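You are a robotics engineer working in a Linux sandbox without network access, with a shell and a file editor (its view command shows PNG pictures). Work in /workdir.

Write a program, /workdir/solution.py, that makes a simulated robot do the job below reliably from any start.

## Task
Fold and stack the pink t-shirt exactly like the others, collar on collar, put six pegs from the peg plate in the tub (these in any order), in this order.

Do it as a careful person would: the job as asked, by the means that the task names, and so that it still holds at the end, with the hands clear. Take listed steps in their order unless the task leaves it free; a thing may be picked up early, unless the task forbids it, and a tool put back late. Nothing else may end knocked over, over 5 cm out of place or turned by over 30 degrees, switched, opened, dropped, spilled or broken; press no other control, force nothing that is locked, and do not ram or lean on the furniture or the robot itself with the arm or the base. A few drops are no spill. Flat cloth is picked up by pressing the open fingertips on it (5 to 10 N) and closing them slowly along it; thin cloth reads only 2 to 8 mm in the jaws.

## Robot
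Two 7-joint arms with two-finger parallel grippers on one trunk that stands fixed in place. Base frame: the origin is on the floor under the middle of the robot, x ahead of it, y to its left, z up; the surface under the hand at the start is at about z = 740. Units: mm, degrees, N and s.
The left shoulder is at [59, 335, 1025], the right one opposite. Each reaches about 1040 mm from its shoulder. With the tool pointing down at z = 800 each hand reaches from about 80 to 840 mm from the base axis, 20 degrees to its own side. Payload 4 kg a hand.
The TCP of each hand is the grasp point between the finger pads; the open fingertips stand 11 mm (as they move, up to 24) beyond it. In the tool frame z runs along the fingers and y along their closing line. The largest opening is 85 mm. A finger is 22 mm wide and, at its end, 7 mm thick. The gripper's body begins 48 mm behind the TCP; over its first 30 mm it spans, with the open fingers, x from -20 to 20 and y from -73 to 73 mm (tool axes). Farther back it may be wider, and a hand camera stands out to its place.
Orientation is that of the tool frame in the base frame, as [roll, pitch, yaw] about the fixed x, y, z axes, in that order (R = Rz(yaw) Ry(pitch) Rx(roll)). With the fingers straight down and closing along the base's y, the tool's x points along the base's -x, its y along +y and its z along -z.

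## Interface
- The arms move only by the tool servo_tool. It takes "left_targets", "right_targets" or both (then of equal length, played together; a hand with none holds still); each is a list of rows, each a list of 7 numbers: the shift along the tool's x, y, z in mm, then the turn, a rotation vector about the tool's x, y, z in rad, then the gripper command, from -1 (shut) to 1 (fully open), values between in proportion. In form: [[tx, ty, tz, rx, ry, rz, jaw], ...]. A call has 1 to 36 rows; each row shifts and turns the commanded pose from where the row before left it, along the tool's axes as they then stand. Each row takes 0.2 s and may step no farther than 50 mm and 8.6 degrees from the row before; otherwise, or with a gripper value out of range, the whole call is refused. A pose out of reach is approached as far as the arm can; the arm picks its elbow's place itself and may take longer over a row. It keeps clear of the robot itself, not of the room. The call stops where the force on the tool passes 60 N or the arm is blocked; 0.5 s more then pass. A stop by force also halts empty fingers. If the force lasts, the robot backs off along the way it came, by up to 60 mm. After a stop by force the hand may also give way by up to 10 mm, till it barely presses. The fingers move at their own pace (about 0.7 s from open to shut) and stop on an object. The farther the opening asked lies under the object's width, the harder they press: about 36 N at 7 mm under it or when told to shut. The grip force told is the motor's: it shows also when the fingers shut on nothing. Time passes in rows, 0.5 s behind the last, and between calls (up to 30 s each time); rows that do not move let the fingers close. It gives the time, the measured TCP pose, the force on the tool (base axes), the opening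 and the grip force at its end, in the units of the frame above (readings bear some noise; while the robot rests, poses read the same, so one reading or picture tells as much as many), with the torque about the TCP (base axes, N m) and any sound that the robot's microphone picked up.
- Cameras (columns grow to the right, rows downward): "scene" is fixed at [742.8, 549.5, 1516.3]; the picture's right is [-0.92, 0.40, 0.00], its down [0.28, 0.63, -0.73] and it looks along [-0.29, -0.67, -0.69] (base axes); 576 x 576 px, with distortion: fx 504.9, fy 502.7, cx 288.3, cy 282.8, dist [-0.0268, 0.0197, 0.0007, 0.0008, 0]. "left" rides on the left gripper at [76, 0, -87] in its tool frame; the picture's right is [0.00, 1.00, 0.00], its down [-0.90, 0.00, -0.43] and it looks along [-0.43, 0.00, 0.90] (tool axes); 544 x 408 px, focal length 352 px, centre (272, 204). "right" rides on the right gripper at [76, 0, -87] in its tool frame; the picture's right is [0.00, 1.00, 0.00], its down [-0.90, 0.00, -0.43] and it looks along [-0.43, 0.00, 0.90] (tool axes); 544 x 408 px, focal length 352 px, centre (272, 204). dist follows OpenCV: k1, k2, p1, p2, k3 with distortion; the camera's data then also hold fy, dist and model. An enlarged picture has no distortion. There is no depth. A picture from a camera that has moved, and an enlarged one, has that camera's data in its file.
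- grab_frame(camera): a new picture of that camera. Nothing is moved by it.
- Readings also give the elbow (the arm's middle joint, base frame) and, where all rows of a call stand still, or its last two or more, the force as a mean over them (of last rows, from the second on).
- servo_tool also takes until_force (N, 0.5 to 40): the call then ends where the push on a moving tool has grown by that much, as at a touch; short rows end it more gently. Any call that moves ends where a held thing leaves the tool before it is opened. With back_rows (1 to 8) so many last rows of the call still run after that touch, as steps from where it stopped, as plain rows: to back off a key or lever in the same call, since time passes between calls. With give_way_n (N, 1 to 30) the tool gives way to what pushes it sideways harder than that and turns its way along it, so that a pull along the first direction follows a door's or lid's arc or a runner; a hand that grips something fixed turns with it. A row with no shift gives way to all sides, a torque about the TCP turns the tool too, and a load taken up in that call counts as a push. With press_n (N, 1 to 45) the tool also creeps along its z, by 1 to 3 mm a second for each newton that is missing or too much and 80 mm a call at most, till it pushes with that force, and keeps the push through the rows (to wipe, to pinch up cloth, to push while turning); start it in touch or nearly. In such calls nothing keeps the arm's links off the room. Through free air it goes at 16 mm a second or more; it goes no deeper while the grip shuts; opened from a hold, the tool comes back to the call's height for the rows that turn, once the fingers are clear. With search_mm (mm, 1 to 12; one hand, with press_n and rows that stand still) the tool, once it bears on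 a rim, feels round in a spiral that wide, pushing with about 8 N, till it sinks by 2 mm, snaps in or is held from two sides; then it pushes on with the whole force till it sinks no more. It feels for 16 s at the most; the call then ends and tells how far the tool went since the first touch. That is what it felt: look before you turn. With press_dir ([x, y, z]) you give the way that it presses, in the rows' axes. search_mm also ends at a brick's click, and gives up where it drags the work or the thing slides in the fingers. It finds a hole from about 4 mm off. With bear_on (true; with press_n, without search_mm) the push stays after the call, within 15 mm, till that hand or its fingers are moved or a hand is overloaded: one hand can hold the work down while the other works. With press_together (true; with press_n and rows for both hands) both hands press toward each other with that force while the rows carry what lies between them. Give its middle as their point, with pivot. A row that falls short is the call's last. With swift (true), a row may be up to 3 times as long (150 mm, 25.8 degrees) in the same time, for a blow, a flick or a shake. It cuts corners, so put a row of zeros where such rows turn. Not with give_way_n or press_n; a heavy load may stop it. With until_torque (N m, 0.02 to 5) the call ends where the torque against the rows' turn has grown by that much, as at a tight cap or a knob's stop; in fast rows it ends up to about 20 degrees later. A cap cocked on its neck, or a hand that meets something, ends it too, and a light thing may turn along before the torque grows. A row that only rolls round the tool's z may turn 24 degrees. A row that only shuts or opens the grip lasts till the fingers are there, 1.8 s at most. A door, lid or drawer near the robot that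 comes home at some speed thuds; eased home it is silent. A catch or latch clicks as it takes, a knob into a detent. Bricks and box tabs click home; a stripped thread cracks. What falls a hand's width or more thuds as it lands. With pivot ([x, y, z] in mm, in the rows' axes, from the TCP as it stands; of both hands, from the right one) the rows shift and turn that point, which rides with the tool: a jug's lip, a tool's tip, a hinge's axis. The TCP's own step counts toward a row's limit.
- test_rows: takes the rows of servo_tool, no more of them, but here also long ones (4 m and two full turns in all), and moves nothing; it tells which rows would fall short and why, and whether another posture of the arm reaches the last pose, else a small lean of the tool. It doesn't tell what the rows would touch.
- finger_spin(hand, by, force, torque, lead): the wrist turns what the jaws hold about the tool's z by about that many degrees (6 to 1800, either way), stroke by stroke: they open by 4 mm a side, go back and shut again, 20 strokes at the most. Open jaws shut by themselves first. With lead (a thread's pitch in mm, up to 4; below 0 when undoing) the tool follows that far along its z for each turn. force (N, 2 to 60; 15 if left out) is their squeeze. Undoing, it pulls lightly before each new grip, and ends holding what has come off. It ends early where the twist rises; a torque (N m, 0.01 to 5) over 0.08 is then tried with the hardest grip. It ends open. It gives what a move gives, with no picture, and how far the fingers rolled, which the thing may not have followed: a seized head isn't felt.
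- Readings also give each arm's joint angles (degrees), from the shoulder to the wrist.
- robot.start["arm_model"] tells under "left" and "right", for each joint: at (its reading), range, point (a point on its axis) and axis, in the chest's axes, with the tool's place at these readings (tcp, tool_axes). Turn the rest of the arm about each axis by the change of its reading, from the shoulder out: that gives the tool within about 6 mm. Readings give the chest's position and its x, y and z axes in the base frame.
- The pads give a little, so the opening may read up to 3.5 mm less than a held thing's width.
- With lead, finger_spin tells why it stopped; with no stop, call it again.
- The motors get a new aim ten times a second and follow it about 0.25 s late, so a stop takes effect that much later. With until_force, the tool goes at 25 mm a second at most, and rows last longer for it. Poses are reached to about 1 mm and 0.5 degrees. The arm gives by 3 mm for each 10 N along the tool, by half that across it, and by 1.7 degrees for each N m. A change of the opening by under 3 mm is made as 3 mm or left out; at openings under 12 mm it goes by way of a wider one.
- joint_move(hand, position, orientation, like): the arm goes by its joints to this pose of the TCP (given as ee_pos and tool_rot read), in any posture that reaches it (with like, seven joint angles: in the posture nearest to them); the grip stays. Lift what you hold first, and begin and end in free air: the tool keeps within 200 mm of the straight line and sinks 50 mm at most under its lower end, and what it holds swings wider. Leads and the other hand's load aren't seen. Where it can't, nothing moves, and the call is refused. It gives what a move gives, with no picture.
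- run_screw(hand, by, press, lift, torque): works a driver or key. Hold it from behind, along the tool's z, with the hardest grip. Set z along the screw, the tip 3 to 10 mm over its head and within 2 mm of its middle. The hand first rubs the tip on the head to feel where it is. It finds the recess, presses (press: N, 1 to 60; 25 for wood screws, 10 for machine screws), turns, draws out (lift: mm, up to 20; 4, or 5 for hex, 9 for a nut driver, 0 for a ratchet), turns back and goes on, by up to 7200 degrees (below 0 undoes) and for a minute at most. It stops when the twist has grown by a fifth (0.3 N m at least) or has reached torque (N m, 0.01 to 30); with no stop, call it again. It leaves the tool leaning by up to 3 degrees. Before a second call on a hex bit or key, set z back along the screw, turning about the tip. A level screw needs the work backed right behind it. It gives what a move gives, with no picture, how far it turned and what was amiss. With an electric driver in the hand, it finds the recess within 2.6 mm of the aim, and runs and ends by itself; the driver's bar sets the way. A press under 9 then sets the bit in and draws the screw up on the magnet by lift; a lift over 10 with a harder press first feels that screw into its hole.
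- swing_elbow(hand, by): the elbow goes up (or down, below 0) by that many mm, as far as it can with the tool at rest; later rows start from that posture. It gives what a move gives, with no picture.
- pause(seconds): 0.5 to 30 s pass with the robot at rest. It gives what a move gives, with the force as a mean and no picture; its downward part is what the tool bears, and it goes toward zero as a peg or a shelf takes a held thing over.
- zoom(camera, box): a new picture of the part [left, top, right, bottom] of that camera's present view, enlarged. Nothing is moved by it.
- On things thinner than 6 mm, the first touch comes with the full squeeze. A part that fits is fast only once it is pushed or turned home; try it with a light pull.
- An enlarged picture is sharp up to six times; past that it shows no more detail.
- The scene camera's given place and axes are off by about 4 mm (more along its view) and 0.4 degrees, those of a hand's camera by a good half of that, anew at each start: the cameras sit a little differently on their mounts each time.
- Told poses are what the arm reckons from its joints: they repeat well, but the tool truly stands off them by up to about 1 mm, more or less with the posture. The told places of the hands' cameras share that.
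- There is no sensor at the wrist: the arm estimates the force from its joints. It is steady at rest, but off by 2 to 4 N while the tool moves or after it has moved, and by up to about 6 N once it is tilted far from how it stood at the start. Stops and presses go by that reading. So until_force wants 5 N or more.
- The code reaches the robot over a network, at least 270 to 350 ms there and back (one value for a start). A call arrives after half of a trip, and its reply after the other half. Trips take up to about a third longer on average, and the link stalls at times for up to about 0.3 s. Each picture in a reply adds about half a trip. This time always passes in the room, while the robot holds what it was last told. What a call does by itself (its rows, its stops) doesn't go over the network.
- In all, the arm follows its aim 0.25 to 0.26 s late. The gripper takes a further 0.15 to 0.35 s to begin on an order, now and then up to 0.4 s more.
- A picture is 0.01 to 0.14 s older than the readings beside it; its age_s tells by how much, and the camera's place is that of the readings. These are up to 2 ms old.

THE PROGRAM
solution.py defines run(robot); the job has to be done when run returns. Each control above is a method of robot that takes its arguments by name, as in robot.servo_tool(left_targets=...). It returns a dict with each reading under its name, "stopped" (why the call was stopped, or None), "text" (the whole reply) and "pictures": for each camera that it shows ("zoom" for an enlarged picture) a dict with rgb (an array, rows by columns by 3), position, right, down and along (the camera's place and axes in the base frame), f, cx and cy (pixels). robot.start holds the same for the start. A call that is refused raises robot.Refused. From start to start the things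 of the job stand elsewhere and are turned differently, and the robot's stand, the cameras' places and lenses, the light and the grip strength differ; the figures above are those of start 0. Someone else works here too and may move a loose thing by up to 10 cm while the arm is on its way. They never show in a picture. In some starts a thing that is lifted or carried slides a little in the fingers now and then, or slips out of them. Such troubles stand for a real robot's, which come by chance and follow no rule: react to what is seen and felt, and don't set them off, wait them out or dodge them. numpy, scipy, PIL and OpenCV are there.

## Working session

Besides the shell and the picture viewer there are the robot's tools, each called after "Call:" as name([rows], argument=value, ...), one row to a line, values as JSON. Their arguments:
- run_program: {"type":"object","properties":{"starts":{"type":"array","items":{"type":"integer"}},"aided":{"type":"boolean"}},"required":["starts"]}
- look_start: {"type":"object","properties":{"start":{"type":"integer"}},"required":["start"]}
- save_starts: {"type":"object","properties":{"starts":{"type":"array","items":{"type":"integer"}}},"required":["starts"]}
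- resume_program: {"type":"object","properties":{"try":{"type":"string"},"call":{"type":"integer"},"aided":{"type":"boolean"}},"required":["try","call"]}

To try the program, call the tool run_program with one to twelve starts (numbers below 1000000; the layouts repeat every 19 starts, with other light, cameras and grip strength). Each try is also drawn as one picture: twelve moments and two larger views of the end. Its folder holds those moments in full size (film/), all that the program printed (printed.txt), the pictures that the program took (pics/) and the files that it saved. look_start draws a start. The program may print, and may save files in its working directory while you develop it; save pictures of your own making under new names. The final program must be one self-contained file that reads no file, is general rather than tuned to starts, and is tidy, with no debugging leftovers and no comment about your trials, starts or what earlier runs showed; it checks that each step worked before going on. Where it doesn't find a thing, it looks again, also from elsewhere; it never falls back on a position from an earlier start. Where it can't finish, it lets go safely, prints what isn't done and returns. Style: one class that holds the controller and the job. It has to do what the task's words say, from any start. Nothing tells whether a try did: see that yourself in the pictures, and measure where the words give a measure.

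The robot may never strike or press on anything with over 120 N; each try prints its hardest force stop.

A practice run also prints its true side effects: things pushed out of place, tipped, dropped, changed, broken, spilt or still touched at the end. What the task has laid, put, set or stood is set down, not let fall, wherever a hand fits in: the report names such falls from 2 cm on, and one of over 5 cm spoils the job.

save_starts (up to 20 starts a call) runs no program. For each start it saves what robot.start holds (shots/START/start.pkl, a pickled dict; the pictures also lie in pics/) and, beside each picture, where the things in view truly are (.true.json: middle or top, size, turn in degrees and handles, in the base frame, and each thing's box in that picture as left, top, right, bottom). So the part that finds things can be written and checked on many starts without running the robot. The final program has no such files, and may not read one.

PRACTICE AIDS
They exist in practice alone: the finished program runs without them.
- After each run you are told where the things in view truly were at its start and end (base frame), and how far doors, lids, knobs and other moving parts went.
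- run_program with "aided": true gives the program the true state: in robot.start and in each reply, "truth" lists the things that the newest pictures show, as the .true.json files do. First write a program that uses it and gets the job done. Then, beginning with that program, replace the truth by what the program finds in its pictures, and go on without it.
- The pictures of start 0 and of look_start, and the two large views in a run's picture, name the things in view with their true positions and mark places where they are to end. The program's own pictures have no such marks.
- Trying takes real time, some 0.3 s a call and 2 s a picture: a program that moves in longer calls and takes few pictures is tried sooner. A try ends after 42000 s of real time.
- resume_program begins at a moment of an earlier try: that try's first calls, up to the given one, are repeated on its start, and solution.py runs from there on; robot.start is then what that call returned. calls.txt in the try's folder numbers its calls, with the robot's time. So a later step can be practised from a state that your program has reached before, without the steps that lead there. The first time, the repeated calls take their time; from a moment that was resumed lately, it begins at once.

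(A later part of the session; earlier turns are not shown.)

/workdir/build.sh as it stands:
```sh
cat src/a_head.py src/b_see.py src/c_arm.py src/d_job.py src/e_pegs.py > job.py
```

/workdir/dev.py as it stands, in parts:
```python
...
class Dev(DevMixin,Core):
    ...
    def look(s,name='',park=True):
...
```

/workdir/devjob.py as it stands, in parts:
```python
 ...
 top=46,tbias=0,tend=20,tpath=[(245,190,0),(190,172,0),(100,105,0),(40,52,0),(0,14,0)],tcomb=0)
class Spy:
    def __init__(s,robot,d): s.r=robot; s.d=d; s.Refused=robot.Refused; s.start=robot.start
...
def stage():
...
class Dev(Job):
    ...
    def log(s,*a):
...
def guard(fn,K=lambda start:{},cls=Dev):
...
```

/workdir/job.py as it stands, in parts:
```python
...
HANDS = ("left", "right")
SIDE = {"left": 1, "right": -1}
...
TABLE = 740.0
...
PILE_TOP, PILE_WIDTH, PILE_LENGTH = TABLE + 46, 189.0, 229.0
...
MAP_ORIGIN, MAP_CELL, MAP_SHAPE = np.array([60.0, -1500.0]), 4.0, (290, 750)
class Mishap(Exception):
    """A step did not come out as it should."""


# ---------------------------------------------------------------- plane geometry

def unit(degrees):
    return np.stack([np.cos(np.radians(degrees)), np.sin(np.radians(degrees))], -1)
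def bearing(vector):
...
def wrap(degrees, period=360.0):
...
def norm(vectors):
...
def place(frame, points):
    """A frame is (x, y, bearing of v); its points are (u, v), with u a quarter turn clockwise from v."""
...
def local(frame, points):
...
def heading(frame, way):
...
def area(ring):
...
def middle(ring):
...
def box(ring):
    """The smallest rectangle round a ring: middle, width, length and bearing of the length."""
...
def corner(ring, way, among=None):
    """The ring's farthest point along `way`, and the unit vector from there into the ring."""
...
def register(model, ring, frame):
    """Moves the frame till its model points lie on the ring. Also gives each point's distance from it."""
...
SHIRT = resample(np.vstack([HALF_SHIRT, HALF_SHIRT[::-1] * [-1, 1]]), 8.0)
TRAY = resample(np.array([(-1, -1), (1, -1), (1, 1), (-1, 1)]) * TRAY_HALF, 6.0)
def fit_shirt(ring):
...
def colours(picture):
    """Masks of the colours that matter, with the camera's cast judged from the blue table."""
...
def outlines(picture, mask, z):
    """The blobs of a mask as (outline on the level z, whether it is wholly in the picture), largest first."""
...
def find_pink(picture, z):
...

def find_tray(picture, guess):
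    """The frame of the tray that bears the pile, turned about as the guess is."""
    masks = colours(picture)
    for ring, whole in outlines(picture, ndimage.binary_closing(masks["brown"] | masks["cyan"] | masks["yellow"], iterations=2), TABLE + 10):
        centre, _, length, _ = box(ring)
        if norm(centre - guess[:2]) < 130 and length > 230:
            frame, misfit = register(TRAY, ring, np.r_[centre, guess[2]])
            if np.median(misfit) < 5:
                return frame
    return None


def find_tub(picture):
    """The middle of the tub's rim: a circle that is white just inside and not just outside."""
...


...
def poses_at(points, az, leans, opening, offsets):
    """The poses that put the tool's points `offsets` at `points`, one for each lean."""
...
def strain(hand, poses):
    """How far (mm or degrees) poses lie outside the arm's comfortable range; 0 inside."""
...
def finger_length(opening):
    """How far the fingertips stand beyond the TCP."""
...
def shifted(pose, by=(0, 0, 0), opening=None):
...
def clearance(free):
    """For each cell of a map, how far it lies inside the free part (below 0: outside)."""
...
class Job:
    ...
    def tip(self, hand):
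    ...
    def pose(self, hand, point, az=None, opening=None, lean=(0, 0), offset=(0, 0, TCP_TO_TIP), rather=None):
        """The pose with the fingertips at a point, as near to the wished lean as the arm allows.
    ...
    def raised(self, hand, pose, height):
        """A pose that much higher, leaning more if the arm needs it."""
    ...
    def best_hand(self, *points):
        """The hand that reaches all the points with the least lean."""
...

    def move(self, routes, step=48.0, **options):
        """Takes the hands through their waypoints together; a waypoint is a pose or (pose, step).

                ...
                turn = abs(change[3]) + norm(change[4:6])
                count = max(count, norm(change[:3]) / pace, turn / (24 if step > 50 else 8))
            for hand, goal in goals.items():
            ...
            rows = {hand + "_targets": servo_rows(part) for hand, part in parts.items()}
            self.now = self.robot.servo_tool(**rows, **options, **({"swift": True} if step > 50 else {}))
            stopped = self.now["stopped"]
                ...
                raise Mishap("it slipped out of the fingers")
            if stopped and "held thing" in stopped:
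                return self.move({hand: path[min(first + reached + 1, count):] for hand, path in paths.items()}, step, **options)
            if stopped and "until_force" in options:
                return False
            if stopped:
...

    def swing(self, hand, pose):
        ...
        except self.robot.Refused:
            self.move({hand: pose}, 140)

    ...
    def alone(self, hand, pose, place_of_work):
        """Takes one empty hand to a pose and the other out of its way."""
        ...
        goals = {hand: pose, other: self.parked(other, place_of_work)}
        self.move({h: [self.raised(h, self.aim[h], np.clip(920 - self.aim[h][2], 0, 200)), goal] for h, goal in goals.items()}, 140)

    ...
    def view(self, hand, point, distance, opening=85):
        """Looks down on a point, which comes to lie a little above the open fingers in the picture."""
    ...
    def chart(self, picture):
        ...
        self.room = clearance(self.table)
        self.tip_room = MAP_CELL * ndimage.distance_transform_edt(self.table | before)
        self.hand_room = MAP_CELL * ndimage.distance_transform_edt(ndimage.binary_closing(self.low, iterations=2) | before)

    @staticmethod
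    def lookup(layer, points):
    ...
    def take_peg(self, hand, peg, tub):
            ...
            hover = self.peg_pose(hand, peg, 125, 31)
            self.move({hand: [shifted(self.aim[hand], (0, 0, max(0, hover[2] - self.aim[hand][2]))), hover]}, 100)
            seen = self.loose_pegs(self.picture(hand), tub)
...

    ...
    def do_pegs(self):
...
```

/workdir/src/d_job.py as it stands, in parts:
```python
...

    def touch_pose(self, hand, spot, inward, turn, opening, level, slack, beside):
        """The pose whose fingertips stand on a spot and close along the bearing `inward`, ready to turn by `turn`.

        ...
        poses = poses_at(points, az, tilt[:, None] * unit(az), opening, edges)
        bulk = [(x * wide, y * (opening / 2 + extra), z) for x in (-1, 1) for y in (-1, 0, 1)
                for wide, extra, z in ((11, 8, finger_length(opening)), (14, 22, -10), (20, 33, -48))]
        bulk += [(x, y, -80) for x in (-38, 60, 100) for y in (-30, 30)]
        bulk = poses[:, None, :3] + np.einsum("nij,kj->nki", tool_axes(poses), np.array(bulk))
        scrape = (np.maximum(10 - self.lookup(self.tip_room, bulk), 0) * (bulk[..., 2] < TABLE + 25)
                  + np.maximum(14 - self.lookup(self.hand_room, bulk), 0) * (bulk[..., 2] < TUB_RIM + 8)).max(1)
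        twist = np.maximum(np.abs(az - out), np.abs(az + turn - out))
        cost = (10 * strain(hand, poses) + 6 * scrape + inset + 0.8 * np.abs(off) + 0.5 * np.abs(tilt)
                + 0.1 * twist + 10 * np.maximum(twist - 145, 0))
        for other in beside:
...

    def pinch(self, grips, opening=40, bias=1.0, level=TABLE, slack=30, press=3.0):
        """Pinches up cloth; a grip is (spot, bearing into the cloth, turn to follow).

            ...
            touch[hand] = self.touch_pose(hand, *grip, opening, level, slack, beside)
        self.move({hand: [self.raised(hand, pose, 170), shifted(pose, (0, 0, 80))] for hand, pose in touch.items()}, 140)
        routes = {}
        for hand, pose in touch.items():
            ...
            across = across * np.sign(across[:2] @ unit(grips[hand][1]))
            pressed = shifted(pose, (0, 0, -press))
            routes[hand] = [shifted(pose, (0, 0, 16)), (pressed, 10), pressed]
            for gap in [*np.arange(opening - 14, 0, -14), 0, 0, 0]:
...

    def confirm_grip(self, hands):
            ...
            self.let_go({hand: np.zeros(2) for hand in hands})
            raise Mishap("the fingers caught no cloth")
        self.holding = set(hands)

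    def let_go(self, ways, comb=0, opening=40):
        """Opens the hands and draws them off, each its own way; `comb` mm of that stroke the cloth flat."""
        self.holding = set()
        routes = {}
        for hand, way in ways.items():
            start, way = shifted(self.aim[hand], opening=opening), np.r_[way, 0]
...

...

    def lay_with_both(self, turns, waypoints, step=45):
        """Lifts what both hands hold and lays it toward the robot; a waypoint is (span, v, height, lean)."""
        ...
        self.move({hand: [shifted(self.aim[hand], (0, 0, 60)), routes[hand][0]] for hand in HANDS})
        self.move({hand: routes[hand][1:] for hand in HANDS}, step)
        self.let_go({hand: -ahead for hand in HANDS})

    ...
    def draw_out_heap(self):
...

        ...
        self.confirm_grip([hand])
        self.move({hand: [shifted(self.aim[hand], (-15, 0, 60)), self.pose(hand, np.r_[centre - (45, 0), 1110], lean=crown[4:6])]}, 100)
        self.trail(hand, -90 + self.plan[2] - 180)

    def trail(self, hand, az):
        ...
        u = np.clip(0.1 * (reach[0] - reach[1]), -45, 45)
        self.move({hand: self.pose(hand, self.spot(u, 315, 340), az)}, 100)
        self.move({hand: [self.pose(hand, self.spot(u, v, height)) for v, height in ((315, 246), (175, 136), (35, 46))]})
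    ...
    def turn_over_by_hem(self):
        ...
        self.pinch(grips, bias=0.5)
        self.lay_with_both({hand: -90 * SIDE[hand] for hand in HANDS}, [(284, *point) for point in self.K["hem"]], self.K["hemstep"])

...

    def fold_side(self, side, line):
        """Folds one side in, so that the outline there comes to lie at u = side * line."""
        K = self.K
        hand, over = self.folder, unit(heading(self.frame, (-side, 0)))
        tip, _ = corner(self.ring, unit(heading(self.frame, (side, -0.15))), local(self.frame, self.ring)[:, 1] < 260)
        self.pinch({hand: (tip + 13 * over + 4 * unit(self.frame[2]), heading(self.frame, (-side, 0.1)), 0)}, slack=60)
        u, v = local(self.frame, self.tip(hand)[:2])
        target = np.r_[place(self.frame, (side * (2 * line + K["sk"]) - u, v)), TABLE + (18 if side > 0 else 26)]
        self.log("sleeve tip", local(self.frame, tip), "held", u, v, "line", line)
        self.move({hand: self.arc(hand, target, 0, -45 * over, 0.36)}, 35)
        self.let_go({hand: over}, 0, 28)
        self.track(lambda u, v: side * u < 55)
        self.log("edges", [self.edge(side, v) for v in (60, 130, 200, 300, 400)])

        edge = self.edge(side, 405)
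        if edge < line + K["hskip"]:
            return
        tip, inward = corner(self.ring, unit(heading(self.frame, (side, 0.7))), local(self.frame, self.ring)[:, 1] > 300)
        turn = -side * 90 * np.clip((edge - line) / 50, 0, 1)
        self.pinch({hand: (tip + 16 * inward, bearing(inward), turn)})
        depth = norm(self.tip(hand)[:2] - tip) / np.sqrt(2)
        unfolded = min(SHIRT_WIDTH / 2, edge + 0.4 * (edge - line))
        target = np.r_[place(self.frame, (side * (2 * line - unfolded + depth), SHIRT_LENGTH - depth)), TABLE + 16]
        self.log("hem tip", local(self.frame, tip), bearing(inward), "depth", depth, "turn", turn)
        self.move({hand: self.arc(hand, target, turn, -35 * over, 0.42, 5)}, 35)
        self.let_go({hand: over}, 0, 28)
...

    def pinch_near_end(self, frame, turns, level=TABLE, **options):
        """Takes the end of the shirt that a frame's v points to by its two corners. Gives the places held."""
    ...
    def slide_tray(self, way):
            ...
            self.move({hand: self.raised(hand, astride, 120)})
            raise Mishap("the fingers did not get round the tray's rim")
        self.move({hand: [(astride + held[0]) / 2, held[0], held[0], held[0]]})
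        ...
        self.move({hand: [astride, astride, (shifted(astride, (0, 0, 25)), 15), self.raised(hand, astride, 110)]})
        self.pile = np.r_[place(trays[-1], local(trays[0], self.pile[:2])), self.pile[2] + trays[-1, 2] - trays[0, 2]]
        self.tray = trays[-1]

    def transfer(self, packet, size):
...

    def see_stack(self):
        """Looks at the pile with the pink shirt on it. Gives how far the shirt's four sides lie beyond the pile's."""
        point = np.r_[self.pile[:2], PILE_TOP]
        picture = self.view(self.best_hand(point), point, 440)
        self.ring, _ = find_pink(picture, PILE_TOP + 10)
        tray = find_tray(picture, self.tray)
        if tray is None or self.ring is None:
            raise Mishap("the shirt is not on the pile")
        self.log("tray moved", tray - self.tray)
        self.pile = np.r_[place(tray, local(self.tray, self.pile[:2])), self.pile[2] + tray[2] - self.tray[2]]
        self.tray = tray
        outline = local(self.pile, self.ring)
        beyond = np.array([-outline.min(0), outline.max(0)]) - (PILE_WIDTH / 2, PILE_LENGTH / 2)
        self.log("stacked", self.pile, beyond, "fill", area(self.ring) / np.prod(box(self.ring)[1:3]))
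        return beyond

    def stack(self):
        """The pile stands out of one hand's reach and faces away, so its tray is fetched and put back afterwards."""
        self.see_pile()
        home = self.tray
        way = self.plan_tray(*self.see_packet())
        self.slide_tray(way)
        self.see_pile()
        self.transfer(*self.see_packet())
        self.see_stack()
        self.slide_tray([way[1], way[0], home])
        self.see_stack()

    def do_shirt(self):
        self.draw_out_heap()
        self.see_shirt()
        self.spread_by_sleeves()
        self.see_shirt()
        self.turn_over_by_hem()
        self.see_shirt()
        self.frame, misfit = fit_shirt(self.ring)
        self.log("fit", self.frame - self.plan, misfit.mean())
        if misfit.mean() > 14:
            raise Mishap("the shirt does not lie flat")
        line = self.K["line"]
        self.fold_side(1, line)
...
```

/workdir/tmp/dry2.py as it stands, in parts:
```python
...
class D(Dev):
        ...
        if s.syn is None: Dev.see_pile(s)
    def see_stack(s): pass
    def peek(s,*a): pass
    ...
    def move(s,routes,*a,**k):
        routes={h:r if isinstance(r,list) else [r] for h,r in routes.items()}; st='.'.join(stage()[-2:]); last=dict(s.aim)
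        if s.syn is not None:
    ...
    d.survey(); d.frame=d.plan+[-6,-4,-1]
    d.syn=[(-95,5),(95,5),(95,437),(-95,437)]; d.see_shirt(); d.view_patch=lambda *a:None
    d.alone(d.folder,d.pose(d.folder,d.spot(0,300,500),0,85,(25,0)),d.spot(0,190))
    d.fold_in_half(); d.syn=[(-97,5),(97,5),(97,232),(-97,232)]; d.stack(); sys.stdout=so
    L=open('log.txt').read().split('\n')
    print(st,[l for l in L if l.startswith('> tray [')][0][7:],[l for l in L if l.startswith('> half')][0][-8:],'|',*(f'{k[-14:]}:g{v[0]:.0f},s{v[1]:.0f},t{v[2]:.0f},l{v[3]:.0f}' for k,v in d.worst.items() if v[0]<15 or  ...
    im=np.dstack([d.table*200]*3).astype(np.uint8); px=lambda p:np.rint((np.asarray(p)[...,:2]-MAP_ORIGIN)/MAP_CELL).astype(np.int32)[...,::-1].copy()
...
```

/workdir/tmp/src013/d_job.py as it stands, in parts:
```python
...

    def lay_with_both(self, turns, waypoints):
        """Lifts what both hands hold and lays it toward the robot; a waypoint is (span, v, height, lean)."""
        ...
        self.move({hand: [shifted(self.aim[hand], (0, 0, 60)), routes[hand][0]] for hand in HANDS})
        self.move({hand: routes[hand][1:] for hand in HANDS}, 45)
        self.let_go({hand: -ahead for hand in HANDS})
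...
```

View /workdir/tmp/v.png

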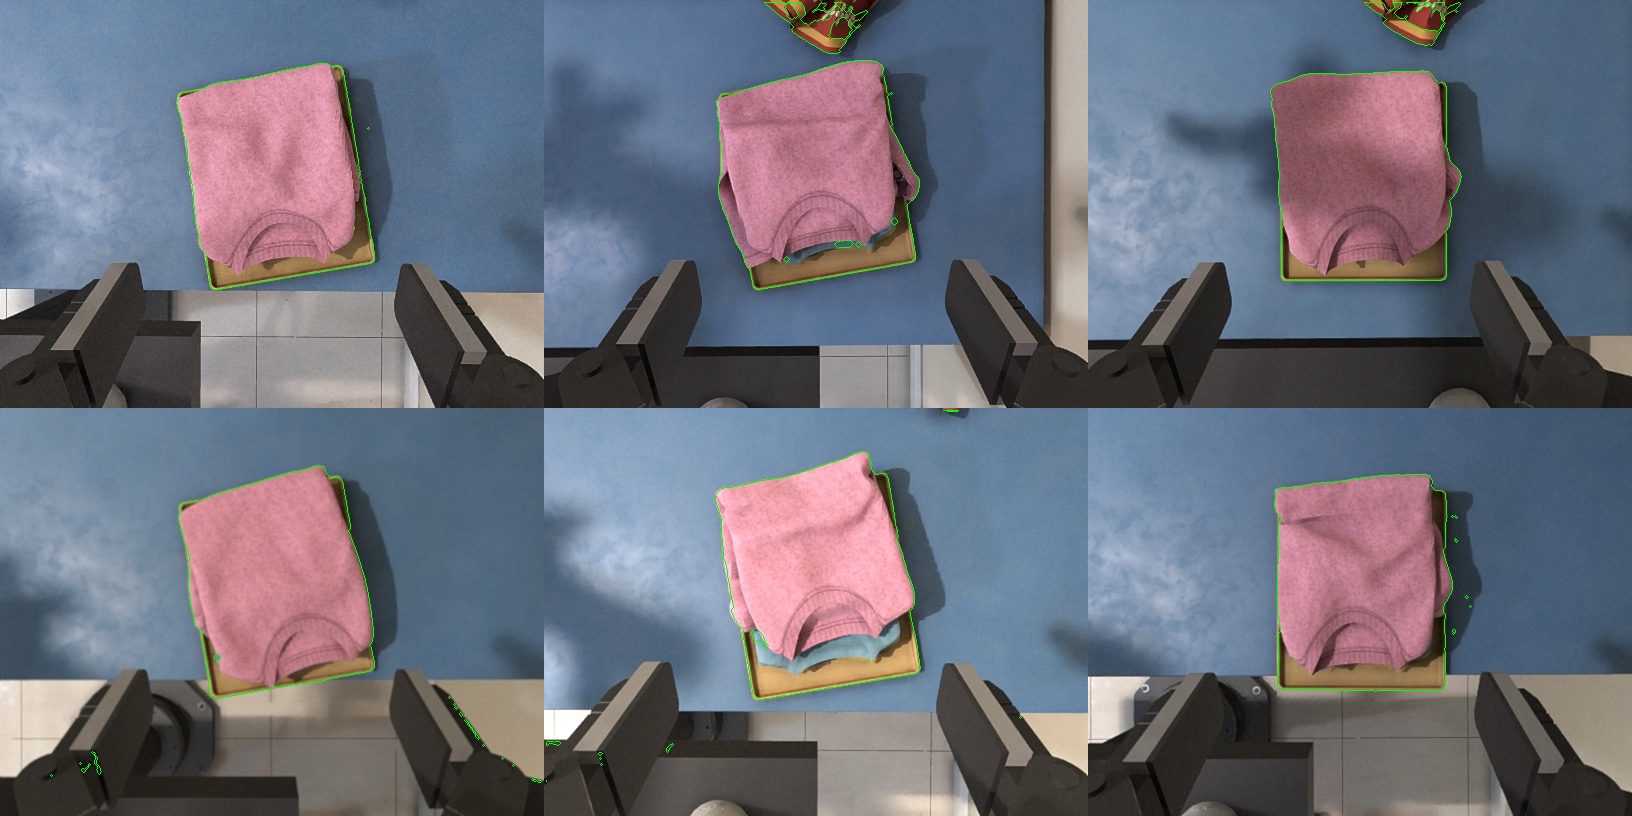

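```bash
cd /workdir && cp -r src tmp/src016 && python3 - <<'E'
import re
def sub(f,a,b,n=1):
    s=open(f).read(); assert s.count(a)>=1,(f,a); 
    if n==1: assert s.count(a)==1,(f,a,s.count(a))
    open(f,'w').write(s.replace(a,b))
A,B,C,D,E=[f'src/{x}.py' for x in ('a_head','b_see','c_arm','d_job','e_pegs')]
sub(A,'''    """A step did not come out as it should."""
''','''    """A step did not come out as it should."""


class Miss(Mishap):
    """A grip failed before anything was moved, so the step can simply be tried again."""
''')
s=open(B).read(); i=s.index('def find_tray'); j=s.index('def find_tub')
s=s[:i]+'''def find_tray(picture, guess):
    """The frame of the tray under a shirt that has the frame `guess`. Its collar end shows best."""
    masks = colours(picture)
    laden = ndimage.binary_closing(masks["brown"] | masks["cyan"] | masks["yellow"] | masks["pink"], iterations=2)
    for ring, _ in outlines(picture, laden, TABLE + 10):
        if cv2.pointPolygonTest(ring.astype(np.float32), tuple(guess[:2]), False) > 0:
            frame, misfit = register(TRAY[TRAY[:, 1] > 0], ring, register(TRAY, ring, guess)[0])
            if np.median(misfit) < 3:
                return frame
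    return None


'''+s[j:]; open(B,'w').write(s)
# no swift
sub(C,'turn / (24 if step > 50 else 8))','turn / 8)')
sub(C,''', **({"swift": True} if step > 50 else {}))''',')')
sub(C,'self.move({hand: pose}, 140)','self.move({hand: pose})')
sub(C,'for h, goal in goals.items()}, 140)','for h, goal in goals.items()})')
sub(C,'def move(self, routes, step=48.0, **options):','def move(self, routes, step=48.0, resumes=2, **options):')
sub(C,'''            if stopped and "held thing" in stopped:
                return self.move({hand: path[min(first + reached + 1, count):] for hand, path in paths.items()}, step, **options)
            if stopped and "until_force" in options:
''','''            free = max(norm(self.now[hand + "_contact_force"]) for hand in parts) < 8
            if stopped and resumes and ("held thing" in stopped or free and "blocked;" in stopped):
                rest = {hand: path[min(first + reached + 1, count):] for hand, path in paths.items()}
                return self.move(rest, step, resumes - 1, **options)
            if stopped and "until_force" in options:
''')
sub(C,'''        self.tip_room = MAP_CELL * ndimage.distance_transform_edt(self.table | before)
        self.hand_room = MAP_CELL * ndimage.distance_transform_edt(ndimage.binary_closing(self.low, iterations=2) | before)
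''','''        self.tip_room = clearance(self.table | before)
        self.hand_room = clearance(ndimage.binary_closing(self.low, iterations=2) | before)
''')
sub(C,'''        self.holding = set()
        self.cells''','''        self.holding = set()
        self.margin = 20
        self.cells''')
sub(E,'hover]}, 100)','hover]})')
sub(D,'lean=crown[4:6])]}, 100)','lean=crown[4:6])]})')
sub(D,'self.spot(u, 315, 340), az)}, 100)','self.spot(u, 315, 340), az)})')
sub(D,'''        bulk = [(x * wide, y * (opening / 2 + extra), z) for x in (-1, 1) for y in (-1, 0, 1)
                for wide, extra, z in ((11, 8, finger_length(opening)), (14, 22, -10), (20, 33, -48))]
''','''        sections = ((11, opening / 2 + 8, finger_length(opening)), (14, opening / 2 + 30, -22), (20, opening / 8 + 63, -48))
        bulk = [(x * deep, y * wide, z) for x in (-1, 1) for y in (-1, 0, 1) for deep, wide, z in sections]
''')
sub(D,'np.maximum(14 - self.lookup(self.hand_room, bulk), 0)','np.maximum(self.margin - self.lookup(self.hand_room, bulk), 0)')
sub(D,'''        self.move({hand: [self.raised(hand, pose, 170), shifted(pose, (0, 0, 80))] for hand, pose in touch.items()}, 140)
''','''        self.move({hand: [self.raised(hand, pose, 170), shifted(pose, (0, 0, 85))] for hand, pose in touch.items()})
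        if not self.move({hand: shifted(pose, (0, 0, 30 if level > TABLE else 22)) for hand, pose in touch.items()}, until_force=20):
            self.move({hand: shifted(pose, (0, 0, 120)) for hand, pose in touch.items()})
            self.margin += 10
            raise Miss("something stands in the hand's way")
''')
sub(D,'routes[hand] = [shifted(pose, (0, 0, 16)), (pressed, 10), pressed]','routes[hand] = [(pressed, 10), pressed]')
sub(D,'raise Mishap("the fingers caught no cloth")','raise Miss("the fingers caught nothing")')
sub(D,'raise Mishap("the fingers did not get round','raise Miss("the fingers did not get round')
sub(D,''', self.K["hemstep"])''',')')
sub(D,'''    def lay_with_both(self, turns, waypoints, step=45):''','''    def lay_with_both(self, turns, waypoints):''')
sub(D,'routes[hand][1:] for hand in HANDS}, step)','routes[hand][1:] for hand in HANDS}, 45)')
sub(D,'''    def pinch_near_end(''','''    def fold_side_with_both(self, side, line):
        """Folds one side in by its sleeve and its corner of the hem, so that the outline there comes to lie at u = side * line."""
        K = self.K
        far, near = self.folder, HANDS[self.folder == "left"]
        over, down = unit(heading(self.frame, (-side, 0))), unit(self.frame[2])
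        level = local(self.frame, self.ring)[:, 1]
        sleeve, _ = corner(self.ring, unit(heading(self.frame, (side, -0.15))), level < 260)
        hem, _ = corner(self.ring, unit(heading(self.frame, (side, 0.7))), level > 300)
        self.pinch({far: (sleeve + 13 * over + 4 * down, heading(self.frame, (-side, 0.1)), 0),
                    near: (hem + 13 * over - 14 * down, heading(self.frame, (-side, -0.3)), 0)}, slack=60)
        routes = {}
        for hand, crease, height in ((far, line, 18 if side > 0 else 26), (near, line - K["taper"], 16 if side > 0 else 22)):
            u, v = local(self.frame, self.tip(hand)[:2])
            target = np.r_[place(self.frame, (side * (2 * crease + K["sk"]) - u, v)), TABLE + height]
            routes[hand] = self.arc(hand, target, 0, -(45 if hand == far else K["hlean"]) * over, 0.36)
            self.log("held", hand, u, v, self.aim[hand][3:6], "end", routes[hand][-1][3:6], "line", crease)
        self.move(routes, 35)
        self.let_go(dict.fromkeys(HANDS, over), 0, 28)
        self.track(lambda u, v: side * u < 55)
        self.log("edges", [self.edge(side, v) for v in (60, 130, 200, 300, 400)])

    def pinch_near_end(''')
s=open(D).read(); i=s.index('    def see_stack')
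s=s[:i]+'''    def see_stack(self):
        """Looks at the pile with the pink shirt on it. Gives how far the shirt's four sides lie beyond the pile's."""
        point = np.r_[self.pile[:2], PILE_TOP]
        picture = self.view(self.best_hand(point), point, 440)
        self.ring, _ = find_pink(picture, PILE_TOP + 18)
        if self.ring is None:
            raise Mishap("the shirt is not on the pile")
        tray = find_tray(picture, np.r_[middle(self.ring), self.tray[2]])
        if tray is not None:
            self.log("tray moved", tray - self.tray)
            self.follow_tray(tray)
        outline = local(self.pile, self.ring)
        beyond = np.array([-outline.min(0), outline.max(0)]) - (PILE_WIDTH / 2, PILE_LENGTH / 2)
        self.log("stacked", self.pile, beyond, "fill", area(self.ring) / np.prod(box(self.ring)[1:3]))
        return beyond

    def stack(self):
        """The pile stands out of one hand's reach and faces away, so its tray is fetched and put back afterwards."""
        self.see_pile()
        home = self.tray
        way = self.plan_tray(*self.see_packet())
        self.slide_tray(way)
        self.see_pile()
        self.retry(lambda: self.transfer(*self.see_packet()), lambda: None)
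        self.see_stack()
        self.retry(lambda: self.slide_tray([way[1], way[0], home]), self.see_stack)
        self.see_stack()

    @staticmethod
    def retry(step, look):
        for _ in range(2):
            try:
                return step()
            except Miss:
                look()
        return step()

    def do_shirt(self):
        self.draw_out_heap()
        self.see_shirt()
        self.retry(self.spread_by_sleeves, self.see_shirt)
        self.see_shirt()
        self.retry(self.turn_over_by_hem, self.see_shirt)
        self.see_shirt()
        self.frame, misfit = fit_shirt(self.ring)
        self.log("fit", self.frame - self.plan, misfit.mean())
        if misfit.mean() > 24:
            raise Mishap("the shirt does not lie flat")
        line, fold = self.K["line"], self.fold_side_with_both if self.K["both"] else self.fold_side
        self.retry(lambda: fold(1, line), self.see_shirt)
        first = np.mean([self.edge(1, v) for v in (100, 160, 220)])
        self.retry(lambda: fold(-1, line + np.clip(0.5 * (line + 4 - first), -8, 8)), self.see_shirt)
        self.retry(self.fold_in_half, self.see_shirt)
        self.stack()
'''
open(D,'w').write(s)
sub(D,'''        self.pile = np.r_[place(trays[-1], local(trays[0], self.pile[:2])), self.pile[2] + trays[-1, 2] - trays[0, 2]]
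        self.tray = trays[-1]
''','''        self.follow_tray(trays[-1])

    def follow_tray(self, tray):
        self.pile = np.r_[place(tray, local(self.tray, self.pile[:2])), self.pile[2] + wrap(tray[2] - self.tray[2])]
        self.tray = tray
''')
s=open('devjob.py').read(); i=s.index('K0='); j=s.index('class Spy')
s=s[:i]+'''M0=[(-20,470,30),(-20,428,45),(14,358,45),(196,156,25),(378,36,0),(416,8,0)]
M1=[(-15,470,30),(-15,428,45),(15,408,45),(28,355,45),(196,156,25),(378,36,0),(416,8,0)]
M2=[(-15,470,30),(-15,428,45),(25,403,45),(45,350,45),(205,156,25),(380,36,0),(420,8,0)]
K0=dict(span=400,sk=-6,line=87,taper=8,hlean=35,both=1,hskip=6,fu=28,fv=76,fcomb=25,hem=M1,
 top=46,tbias=0,tend=20,tpath=[(245,190,0),(190,172,0),(100,105,17),(40,52,31),(0,14,35)],tcomb=0)
'''+s[j:]; open('devjob.py','w').write(s)
s=open('tmp/dry2.py').read()
s=s.replace('''    d.syn=[(-95,5),(95,5),(95,437),(-95,437)]; d.see_shirt(); d.view_patch=lambda *a:None
    d.alone(d.folder,d.pose(d.folder,d.spot(0,300,500),0,85,(25,0)),d.spot(0,190))
''','''    d.syn=SHIRT; d.see_shirt(); d.track=lambda *a:None
    home=lambda:d.alone(d.folder,d.pose(d.folder,d.spot(0,190),0,85,(25,0),np.array([76,0,-87])+680*np.array([-0.35,0,0.937])),d.spot(0,190))
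    home()
    for side in(1,-1): d.fold_side_with_both(side,87); home()
    d.syn=[(-88,5),(88,5),(80,437),(-80,437)]; d.see_shirt()
''').replace("st='.'.join(stage()[-2:])","st='.'.join(x[:6] for x in stage()[:1]+stage()[1:][-1:])")
s=s.replace("print(st,[l for l in L if l.startswith('> tray [')][0][7:],","print(st,d.folder[0],*[l[7:].replace('right','r').replace('left','l').replace('0.00','0').split(' line')[0] for l in L if l.startswith('> held')][1::2],")
open('tmp/dry2.py','w').write(s)
E
sh build.sh && python3 tmp/dry2.py
```

```text
0 r l 131 417 [16 0 0] end [16 9 7] l -139 403 [-38 24 -18] end [-38 -0.61 -35] 1 draw 0 | alone:g-15,s5,t83,l45 fold_s.pinch:g-67,s6,t78,l36 fold_s:g-25,s0,t83,l45 fold_s.let_go:g-27,s11,t83,l45 stack.alone:g61,s8,t143,l59 stack.slide_:g560,s0,t143,l12 stack.let_go:g106,s14,t57,l59
1 r l 131 417 [16 0 0] end [16 5 7] l -145 401 [-58 16 -25] end [-58 -0.61 -35] 1 draw 0 | alone:g-35,s9,t89,l45 fold_s.pinch:g-72,s0,t85,l48 fold_s:g-27,s0,t88,l47 fold_s.let_go:g-46,s16,t89,l45 stack.let_go:g106,s10,t55,l60
2 r l 123 423 [16 -15 -4] end [16 13 15] l -142 401 [-48 16 -18] end [-48 -0.61 -35] 1 draw 0 | alone:g-56,s10,t88,l45 fold_s.pinch:g-72,s1,t83,l48 fold_s:g-66,s0,t88,l47 fold_s.let_go:g-61,s16,t88,l45 stack.let_go:g106,s9,t58,l55
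3 r l 131 417 [20 0 0] end [20 10 7] l -139 404 [-34 30 -20] end [-34 2 -35] 1 draw 0 | alone:g-21,s6,t88,l45 fold_s.pinch:g-67,s0,t83,l38 fold_s:g-31,s0,t87,l45 fold_s.let_go:g-36,s13,t88,l45 stack.let_go:g106,s10,t58,l55
4 r l 131 417 [24 0 0] end [24 -4 35] l -131 415 [-10 0 -0] end [-10 4 -35] 1 draw 0 | alone:g-23,s0,t93,l45 fold_s.pinch:g-20,s0,t88,l19 fold_s.let_go:g-10,s0,t93,l45 fold_i.pinch:g87,s9,t67,l54
5 r l 131 417 [16 0 0] end [16 0.61 35] l -131 415 [-18 0 -0] end [-18 -0.61 -35] 1 draw 0 | fold_s.pinch:g-21,s5,t56,l28 fold_s:g-9,s0,t69,l45 stack.alone:g61,s9,t112,l48 stack.let_go:g76,s16,t63,l48
6 r l 129 418 [-6 24 -3] end [-6 16 -29] l -110 389 [-70 19 -51] end [-70 8 -51]  draw 70 | alone:g8,s6,t61,l51 fold_s.pinch:g-73,s48,t59,l72 fold_s:g-38,s32,t61,l75 fold_s.let_go:g29,s10,t61,l51 fold_i.let_go:g89,s12,t66,l53 stack.alone:g91,s12,t116,l60 stack.slide_:g560,s111,t117,l49 stack.let_go:g108,s19,t57,l60
7 r l 131 417 [16 0 0] end [16 0.61 35] l -131 415 [-18 0 -0] end [-18 -0.61 -35] 1 draw 0 | alone:g11,s1,t77,l45 fold_s.pinch:g-51,s0,t65,l48 fold_s:g-49,s0,t76,l47 stack.let_go:g70,s8,t57,l46
8 r l 131 417 [16 0 0] end [16 0.61 31] l -131 415 [-18 0 -0] end [-18 -0.61 -35] 1 draw 0 | alone:g-7,s4,t79,l46 fold_s.pinch:g-32,s0,t71,l20 fold_s.let_go:g-4,s9,t79,l45 stack.let_go:g63,s8,t54,l46
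9 r l 131 417 [16 0 0] end [16 0.61 15] l -139 403 [-38 19 -15] end [-38 -0.61 -35] 1 draw 0 | alone:g-21,s9,t86,l45 fold_s.pinch:g-72,s0,t81,l48 fold_s:g-37,s0,t85,l47 fold_s.let_go:g-29,s15,t86,l45 stack.let_go:g105,s8,t52,l54
10 l r 90 415 [178 -42 2] end [178 5 35] r -116 394 [94 -0 0] end [94 -5 -35] 1 draw 0 | alone:g-11,s0,t109,l45 fold_s.pinch:g-18,s0,t110,l42 fold_s:g4,s0,t110,l45 fold_s.let_go:g2,s0,t109,l45
11 r l 131 414 [-118 -20 -37] end [-118 23 -46] l -110 389 [-62 26 -48] end [-62 21 -74] 1 draw 0 | alone:g-24,s6,t44,l77 fold_s.pinch:g-30,s130,t55,l84 fold_s:g5,s107,t54,l78 fold_s.let_go:g-24,s16,t44,l77 stack.alone:g95,s5,t154,l66 stack.slide_:g560,s54,t154,l13
12 r l 136 409 [-134 -0 -0] end [-134 13 11] l -142 401 [-48 16 -18] end [-48 -0.61 -35] 1 draw 0 | alone:g-56,s11,t62,l45 fold_s.pinch:g-67,s7,t67,l30 fold_s:g-51,s0,t67,l45 fold_s.let_go:g-63,s17,t62,l45 stack.let_go:g105,s10,t49,l57
13 r l 131 417 [-156 -0 -0] end [-156 -4 3] l -145 401 [-50 19 -23] end [-50 4 -35] 1 draw 0 | alone:g-18,s11,t83,l45 fold_s.pinch:g-75,s5,t86,l33 fold_s:g-36,s0,t85,l45 fold_s.let_go:g-16,s17,t84,l45 stack.let_go:g107,s10,t58,l60
14 r l 131 417 [16 0 0] end [16 9 15] l -136 405 [-28 21 -11] end [-28 -0.61 -35] 1 draw 0 | alone:g-30,s7,t83,l45 fold_s.pinch:g-80,s7,t77,l54 fold_s:g-56,s0,t82,l53 fold_s.let_go:g-41,s13,t83,l45 stack.let_go:g104,s9,t53,l49
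15 r l 133 413 [16 8 2] end [16 9 27] l -134 407 [-18 15 -5] end [-18 -0.61 -35] 1 draw 0 | alone:g-32,s8,t76,l46 fold_s.pinch:g-34,s0,t68,l20 fold_s:g-4,s0,t75,l46 fold_s.let_go:g-15,s14,t76,l46 stack.let_go:g105,s15,t62,l55
16 r l 130 421 [16 -8 -2] end [16 9 27] l -134 407 [-18 15 -5] end [-18 -0.61 -35] 1 draw 0 | alone:g-63,s9,t84,l45 fold_s.pinch:g-59,s0,t78,l23 fold_s:g-18,s0,t84,l45 fold_s.let_go:g-57,s15,t84,l45 stack.let_go:g86,s9,t57,l42
17 r l 131 417 [24 0 0] end [24 12 -1.26] l -141 403 [-40 37 -31] end [-40 4 -35] 1 draw 0 | alone:g-33,s9,t89,l45 fold_s.pinch:g-59,s0,t85,l48 fold_s:g-28,s0,t89,l48 fold_s.let_go:g-12,s16,t89,l45 stack.alone:g61,s17,t137,l65 stack.let_go:g107,s24,t69,l61
18 r l 131 417 [-152 -0 -0] end [-152 1.32 -2] l -136 401 [-36 34 -25] end [-36 7 -34] 1 draw 0 | alone:g-35,s9,t84,l45 fold_s.pinch:g-74,s1,t86,l44 fold_s:g-20,s0,t86,l45 fold_s.let_go:g-5,s15,t84,l45 stack.let_go:g106,s9,t58,l55
```

```bash
cd /workdir && cat > tmp/geo.py <<'E'
import sys; sys.path.insert(0,'/workdir')
from job import *
src=open('/workdir/tmp/dry2.py').read(); exec(src[src.index('SPH='):src.index('class D')])
PL={0:(748,-316,180),1:(684,-332,180),10:(644,164,192),15:(796,-204,180),16:(708,-228,180),17:(796,-308,188),2:(700,-308,180),4:(644,-52,188),5:(748,-36,180),8:(740,-172,180)}
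names='tip f30 f80 f140 f220 wr cam fa1 fa2 elb ua3 ua2 ua1 sh'.split()
for near_lean,far_in,far_out in [(30,45,45),(45,45,45),(45,45,20),(45,45,0),(55,45,20),(55,45,45)]:
  for fwd in (0,-20):
    out=[]
    for s,pl in PL.items():
        pl=np.array(pl,float); far,near=('left','right') if s==10 else ('right','left'); g=[]
        for side in(1,-1):
            best=(999,)
            for t in np.linspace(0,1,7):
                over=unit(heading(pl,(-side,0))); away=unit(heading(pl,(-SIDE[near],0)))
                ps=np.r_[place(pl,(side*(234-300*t),118)),740+110*np.sin(np.pi*t)+15*t]; ph=np.r_[place(pl,(side*(148-145*t),420)),740+55*np.sin(np.pi*t)+15*t]
                L=far_in if side==SIDE[near] else far_out
                A=poses_at(ps,0,[-L*t*over],0,(0,0,24))[0]; az=bearing(away)+SIDE[near]*fwd
                B=poses_at(ph,az,[near_lean*unit(az)],0,(0,0,24))[0]
                a,b=body(far,A),body(near,B); G=norm(a[:,None,:3]-b[None,:,:3])-a[:,None,3]-b[None,:,3]; i,j=np.unravel_index(G.argmin(),G.shape)
                if G.min()<best[0]: best=(G.min(),names[i],names[j])
                g.append(float(strain(near,B)))
            out.append(f'{best[0]:.0f}'+(f'({best[1]},{best[2]})' if best[0]<20 else ''))
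        out[-1]+=f's{max(g):.0f} |'
    print(near_lean,far_in,far_out,fwd,*out)
E
python3 tmp/geo.py
```

```text
30 45 45 0 155 -14(ua3,wr)s0 | 137 4(ua2,wr)s0 | 64 184s14 | 132 -42(elb,wr)s0 | 157 7(ua3,wr)s0 | 106 -37(ua3,fa1)s41 | 152 9(ua3,fa1)s0 | 91 25s92 | 162 28s0 | 155 -18(elb,wr)s0 |
30 45 45 -20 116 -7(ua3,fa1)s8 | 129 -9(ua3,fa1)s0 | 19(elb,wr) 146s0 | 99 -49(elb,wr)s0 | 125 -4(elb,fa1)s0 | 98 -20(ua3,fa1)s69 | 126 -7(ua3,fa1)s0 | 99 -15(elb,wr)s47 | 118 -24(fa2,wr)s0 | 118 -56(elb,wr)s0 |
45 45 45 0 183 53s0 | 150 62s0 | 100 204s18 | 188 19(elb,f220)s0 | 166 68s0 | 125 22s0 | 165 61s0 | -54(fa1,elb) 47s134 | 175 59s5 | 181 47s0 |
45 45 45 -20 157 28s0 | 154 50s0 | 36 157s0 | 152 -42(fa2,wr)s0 | 151 23s0 | 126 14(fa2,fa1)s20 | 157 40s0 | 73 3(fa2,fa1)s60 | 157 15(fa2,wr)s0 | 151 -19(fa2,wr)s0 |
45 45 20 0 183 133s0 | 150 104s0 | 145 204s18 | 188 131s0 | 166 150s0 | 125 100s0 | 165 124s0 | -54(fa1,elb) 76s134 | 175 113s5 | 181 137s0 |
45 45 20 -20 157 105s0 | 154 121s0 | 112 157s0 | 152 87s0 | 151 110s0 | 126 93s20 | 157 117s0 | 73 63s60 | 157 87s0 | 151 98s0 |
45 45 0 0 183 145s0 | 150 104s0 | 167 204s18 | 188 194s0 | 166 157s0 | 125 102s0 | 165 124s0 | -54(fa1,elb) 128s134 | 175 201s5 | 181 185s0 |
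45 45 0 -20 157 166s0 | 154 148s0 | 166 157s0 | 152 162s0 | 151 162s0 | 126 137s20 | 157 153s0 | 73 139s60 | 157 166s0 | 151 166s0 |
55 45 20 0 196 161s0 | 162 143s0 | 131 208s17 | 198 154s0 | 146 146s0 | 144 139s0 | 160 151s0 | -22(f220,elb) 18(fa2,elb)s135 | 190 126s3 | 179 138s0 |
55 45 20 -20 163 133s0 | 163 133s0 | 117 163s0 | 163 121s0 | 157 123s0 | 146 129s0 | 163 133s0 | 64 48s50 | 163 100s0 | 163 115s0 |
55 45 45 0 196 89s0 | 162 88s0 | 102 208s17 | 198 61s0 | 146 74s0 | 144 61s0 | 160 90s0 | -22(f220,elb) 4(elb,fa2)s135 | 190 69s3 | 179 71s0 |
55 45 45 -20 163 42s0 | 163 64s0 | 54 163s0 | 163 2(fa2,wr)s0 | 157 31s0 | 146 31s0 | 163 53s0 | 64 -5(fa2,fa1)s50 | 163 33s0 | 163 20(fa2,wr)s0 |
```

```bash
cd /workdir && cat > tmp/ed.py <<'E'
def sub(f,a,b,n=1):
    s=open(f).read(); assert s.count(a)>=1,(f,a)
    if n==1: assert s.count(a)==1,(f,a,s.count(a))
    open(f,'w').write(s.replace(a,b))
def between(f,a,b,new):
    s=open(f).read(); i=s.index(a); j=s.index(b,i) if b else len(s); open(f,'w').write(s[:i]+new+s[j:])
A,B,C,D,E=[f'/workdir/src/{x}.py' for x in ('a_head','b_see','c_arm','d_job','e_pegs')]
E
python3 - <<'E'
exec(open('/workdir/tmp/ed.py').read())
sub(D,'def touch_pose(self, hand, spot, inward, turn, opening, level, slack, beside):','def touch_pose(self, hand, spot, inward, turn, opening, level, slack, beside, lean):')
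sub(D,'+ 0.5 * np.abs(tilt)\n','+ (0.5 * np.abs(tilt) if lean is None else 2 * norm(poses[:, 4:6] - lean))\n')
sub(D,'level=TABLE, slack=30, press=3.0):','level=TABLE, slack=30, leans=None):')
sub(D,'opening, level, slack, beside)\n','opening, level, slack, beside, (leans or {}).get(hand))\n')
sub(D,'(0, 0, -press))','(0, 0, -3))')
between(D,'    def fold_side(self','    def fold_side_with_both','''    def fold_side(self, side, line):
        """Folds one side in, so that the outline there comes to lie at u = side * line."""
        K = self.K
        hand, over = self.folder, unit(heading(self.frame, (-side, 0)))
        tip, inward = corner(self.ring, unit(heading(self.frame, (side, 0.7))), local(self.frame, self.ring)[:, 1] > 300)
        self.pinch({hand: (tip + 16 * inward, bearing(inward), -side * 70)})
        u, v = local(self.frame, self.tip(hand)[:2])
        target = np.r_[place(self.frame, (side * (2 * (line - K["taper"]) + K["hk"] - u), v - K["dv"])), TABLE + 16]
        self.log("hem tip", local(self.frame, tip), bearing(inward), "held", u, v)
        self.move({hand: self.arc(hand, target, -side * 70, -35 * over, 0.36, 6)}, 35)
        self.let_go({hand: over}, 0, 28)
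        self.track(lambda u, v: side * u < 55)
        self.log("edges", [self.edge(side, v) for v in (60, 130, 200, 300, 400)])

        tip, _ = corner(self.ring, unit(heading(self.frame, (side, -0.15))), local(self.frame, self.ring)[:, 1] < 260)
        self.pinch({hand: (tip + 13 * over + 4 * unit(self.frame[2]), heading(self.frame, (-side, 0.1)), 0)}, slack=60)
        u, v = local(self.frame, self.tip(hand)[:2])
        target = np.r_[place(self.frame, (side * (2 * line + K["sk"]) - u, min(v, 135))), TABLE + (18 if side > 0 else 26)]
        self.log("sleeve tip", local(self.frame, tip), "held", u, v, "line", line)
        self.move({hand: self.arc(hand, target, 0, -45 * over, 0.36)}, 35)
        self.let_go({hand: over}, 0, 28)
        self.track(lambda u, v: side * u < 55)
        self.log("edges", [self.edge(side, v) for v in (60, 130, 200, 300, 400)])

''')
between(D,'        self.pinch({far: (sleeve','        self.move(routes, 35)\n        self.let_go(dict','''        across = unit(heading(self.frame, (-SIDE[near], 0)))
        self.pinch({far: (sleeve + 13 * over + 4 * down, heading(self.frame, (-side, 0.1)), 0),
                    near: (hem + 16 * over - 16 * down, self.frame[2] + 180, 0)}, slack=60, leans={near: 45 * across})
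        routes = {}
        for hand, crease, height, lean in ((far, line + K["sk"] / 2, 18, -(45 if side == SIDE[near] else 24) * over),
                                           (near, line - K["taper"], 14, 45 * across)):
            u, v = local(self.frame, self.tip(hand)[:2])
            target = np.r_[place(self.frame, (side * 2 * crease - u, v)), TABLE + height + (8 if side < 0 else 0)]
            routes[hand] = self.arc(hand, target, 0, lean, 0.36)
            self.log("held", hand, u, v, self.aim[hand][3:6], "end", routes[hand][-1][3:6], "line", crease)
''')
sub('/workdir/devjob.py','hlean=35,both=1,hskip=6,','both=1,hk=8,dv=30,')
E
sh build.sh && python3 tmp/dry2.py | sed -E 's/stack\.[a-z_]+:g[0-9]+,s[0-9]+,t[0-9]+,l[0-9]+//g'
```

```text
0 r l 139 402 [-91 -0.73 -42] end [-91 -0.79 -45] l -152 400 [-91 -0.73 -42] end [-91 -0.79 -45] 1 draw 0 |   
1 r l 139 402 [-91 -0.73 -42] end [-91 -0.79 -45] l -152 400 [-91 -0.73 -42] end [-91 -0.79 -45] 1 draw 0 | 
2 r l 141 401 [-81 6 -36] end [-81 -0.79 -45] l -152 400 [-91 -0.73 -42] end [-91 -0.79 -45] 1 draw 0 | fold_s.pinch:g7,s0,t25,l48 
3 r l 139 402 [-87 3 -48] end [-87 2 -45] l -152 400 [-87 3 -48] end [-87 2 -45] 1 draw 0 | 
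4 r l 141 402 [-83 0.97 -8] end [-83 -3 -41] l -152 400 [-83 5 -42] end [-83 1.48 -41] 1 draw 0 | fold_i.pinch:g87,s9,t67,l54
5 r l 139 402 [-91 -0.84 -48] end [-91 -0.79 -45] l -152 400 [-91 -0.73 -42] end [-91 -0.79 -45] 1 draw 0 |  
6 r l 139 402 [-83 5 -42] end [-83 5 -45] l -148 400 [-73 16 -52] end [-73 5 -45]  draw 70 | fold_s.pinch:g38,s82,t41,l84 fold_s:g84,s64,t40,l76 fold_i.let_go:g89,s12,t66,l53   
7 r l 136 403 [-101 -9 -47] end [-101 -0.79 -45] l -152 400 [-91 -0.84 -48] end [-91 -0.79 -45] 1 draw 0 | 
8 r l 134 404 [-101 -5 -24] end [-101 -0.79 -45] l -152 400 [-91 -0.73 -42] end [-91 -0.79 -45] 1 draw 0 | 
9 r l 139 402 [-91 -0.73 -42] end [-91 -0.79 -45] l -152 400 [-91 -0.73 -42] end [-91 -0.79 -45] 1 draw 0 | 
10 l r 159 365 [111 -19 50] end [111 7 44] r -137 358 [81 3 16] end [81 7 44] 1 draw 0 |
11 r l 139 402 [-75 11 -41] end [-75 12 -51] l -151 400 [-75 14 -52] end [-75 12 -59] 1 draw 0 | fold_s.pinch:g-7,s159,t55,l83 fold_s:g18,s140,t54,l80 fold_s.let_go:g38,s10,t35,l61  
12 r l 138 396 [-91 -0.52 -30] end [-91 -0.79 -45] l -152 400 [-91 -0.73 -42] end [-91 -0.79 -45] 1 draw 0 | 
13 r l 139 396 [-83 5 -42] end [-83 5 -45] l -152 400 [-83 5 -42] end [-83 5 -45] 1 draw 0 | 
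14 r l 139 402 [-91 -0.73 -42] end [-91 -0.79 -45] l -152 400 [-91 -0.73 -42] end [-91 -0.79 -45] 1 draw 0 | fold_s.pinch:g-12,s0,t32,l54 fold_s:g-5,s0,t32,l53 
15 r l 137 402 [-91 -0.28 -16] end [-91 -0.79 -45] l -152 400 [-91 -0.73 -42] end [-91 -0.79 -45] 1 draw 0 | 
16 r l 139 402 [-91 -0.73 -42] end [-91 -0.79 -45] l -152 400 [-91 -0.73 -42] end [-91 -0.79 -45] 1 draw 0 | 
17 r l 139 402 [-83 5 -42] end [-83 5 -45] l -152 400 [-83 5 -42] end [-83 5 -45] 1 draw 0 |  
18 r l 139 402 [-79 8 -41] end [-79 9 -44] l -152 400 [-79 8 -41] end [-79 9 -44] 1 draw 0 | 
```

```bash
cd /workdir && python3 - <<'E'
exec(open('/workdir/tmp/ed.py').read())
sub(D,'leans={near: 45 * across}','leans={far: np.zeros(2), near: 45 * across}')
sub(D,'hem + 16 * over - 16 * down','hem + 16 * over - 14 * down')
sub('/workdir/tmp/dry2.py',"if l.startswith('> held')][1::2]","if l.startswith('> held')][0::2]")
E
sh build.sh && python3 tmp/dry2.py 0 1 2 4 8 10 12 14 15 16 17 18| sed -E 's/stack\.[a-z_]+:g[0-9]+,s[0-9]+,t[0-9]+,l[0-9]+//g'
cat > solution.py <<'E'
import sys
sys.path.insert(0,'/workdir')
from devjob import *
H=[dict(hem=M0),dict(hem=M1),dict(hem=M2)]
F=[dict(both=1),dict(both=1,taper=14),dict(both=0,dv=20),dict(both=0,dv=45,hk=20)]
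T=[dict(),dict(tcomb=20,top=40,tbias=0.5)]
V={0:(1,0,0),1:(2,1,1),2:(1,2,0),3:(2,3,1),4:(0,0,1),5:(1,3,0),8:(2,0,0),9:(0,2,1),10:(1,1,0),14:(2,2,0),15:(0,3,0),17:(1,1,1)}
def K(s):
    a,b,c=V[s%19]; return {**H[a],**F[b],**T[c]}
def go(d):
    d.survey(); d.log('plan',d.plan,d.folder,'pile',d.pile); d.do_shirt(); d.peek(np.r_[d.pile[:2],790]); d.do_pegs()
run=guard(go,K)
E
python3 fake.py 0 2 | tail -5; tail -5 /tmp/fake_start2/log.txt | cut -c1-200
```

```text
0 r r 185 123 [-7 0 -0] end [-7 0.79 45] r -214 118 [5 0 0] end [5 -0.42 -24] 1 draw 0 |   
1 r r 222 103 [53 0 0] end [53 0.79 45] r -208 119 [5 0 0] end [5 -0.42 -24] 1 draw 0 | 
2 r r 173 124 [-7 0 -0] end [-7 0.79 45] r -194 117 [-5 0 -0] end [-5 -0.42 -24] 1 draw 0 | 
4 r r 215 120 [1.29 0 0] end [1.29 -5 45] r -214 118 [13 0 0] end [13 3 -24] 1 draw 0 | fold_i.pinch:g87,s9,t67,l54
8 r r 220 105 [43 0 0] end [43 0.79 45] r -214 118 [5 0 0] end [5 -0.42 -24] 1 draw 0 | 
10 l l 220 131 [-55 0 -0] end [-55 4 24] l -201 111 [-3 16 -0.92] end [-3 -7 -44] 1 draw 0 |
12 r r 208 106 [43 0 0] end [43 0.79 45] r -194 120 [5 0 0] end [5 -0.42 -24] 1 draw 0 | 
14 r r 222 103 [53 0 0] end [53 0.79 45] r -214 118 [5 0 0] end [5 -0.42 -24] 1 draw 0 | 
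15 r r 173 124 [-7 0 -0] end [-7 0.79 45] r -214 118 [5 0 0] end [5 -0.42 -24] 1 draw 0 | 
16 r r 215 120 [-7 0 -0] end [-7 0.79 45] r -194 120 [5 0 0] end [5 -0.42 -24] 1 draw 0 | 
17 r r 215 120 [1.29 0 0] end [1.29 -5 45] r -214 118 [13 0 0] end [13 3 -24] 1 draw 0 |  
18 r r 215 116 [15 0 0] end [15 -9 44] r -214 118 [17 0 0] end [17 5 -24] 1 draw 0 | 
  STRAIN left [ 409. -675.  894.] 767 ['stack', 'retry', '<lambda>', 'transfer']
  STRAIN left [ 391. -667.  877.] 756 ['stack', 'retry', '<lambda>', 'transfer']
  STRAIN left [ 372. -660.  860.] 746 ['stack', 'retry', '<lambda>', 'transfer']
  STRAIN left [ 354. -652.  842.] 737 ['stack', 'retry', '<lambda>', 'transfer']
2 907
582   10 t900.0 se do_pegs.put_peg      |l 606 23 833 F 0 0 0 o11.0 J -16 0 0 16 
583   10 t901.4 se do_pegs.put_peg      |l 606 23 805 F 0 0 0 o11.0 J -16 0 0 16 
584   10 t903.8 se do_pegs.put_peg      |l 606 23 935 F 0 0 0 o18.0 J -16 0 0 16 
585   10 t907.2 se do_pegs.see_tub.alone |l 523 19 1223 F 0 0 0 o85.0 J -16 0 0 16 |r 432 -481 1153 F 0 0 0 o85.0 J 30 0 0 -30 
586 PIC p114_do_pegs 
```

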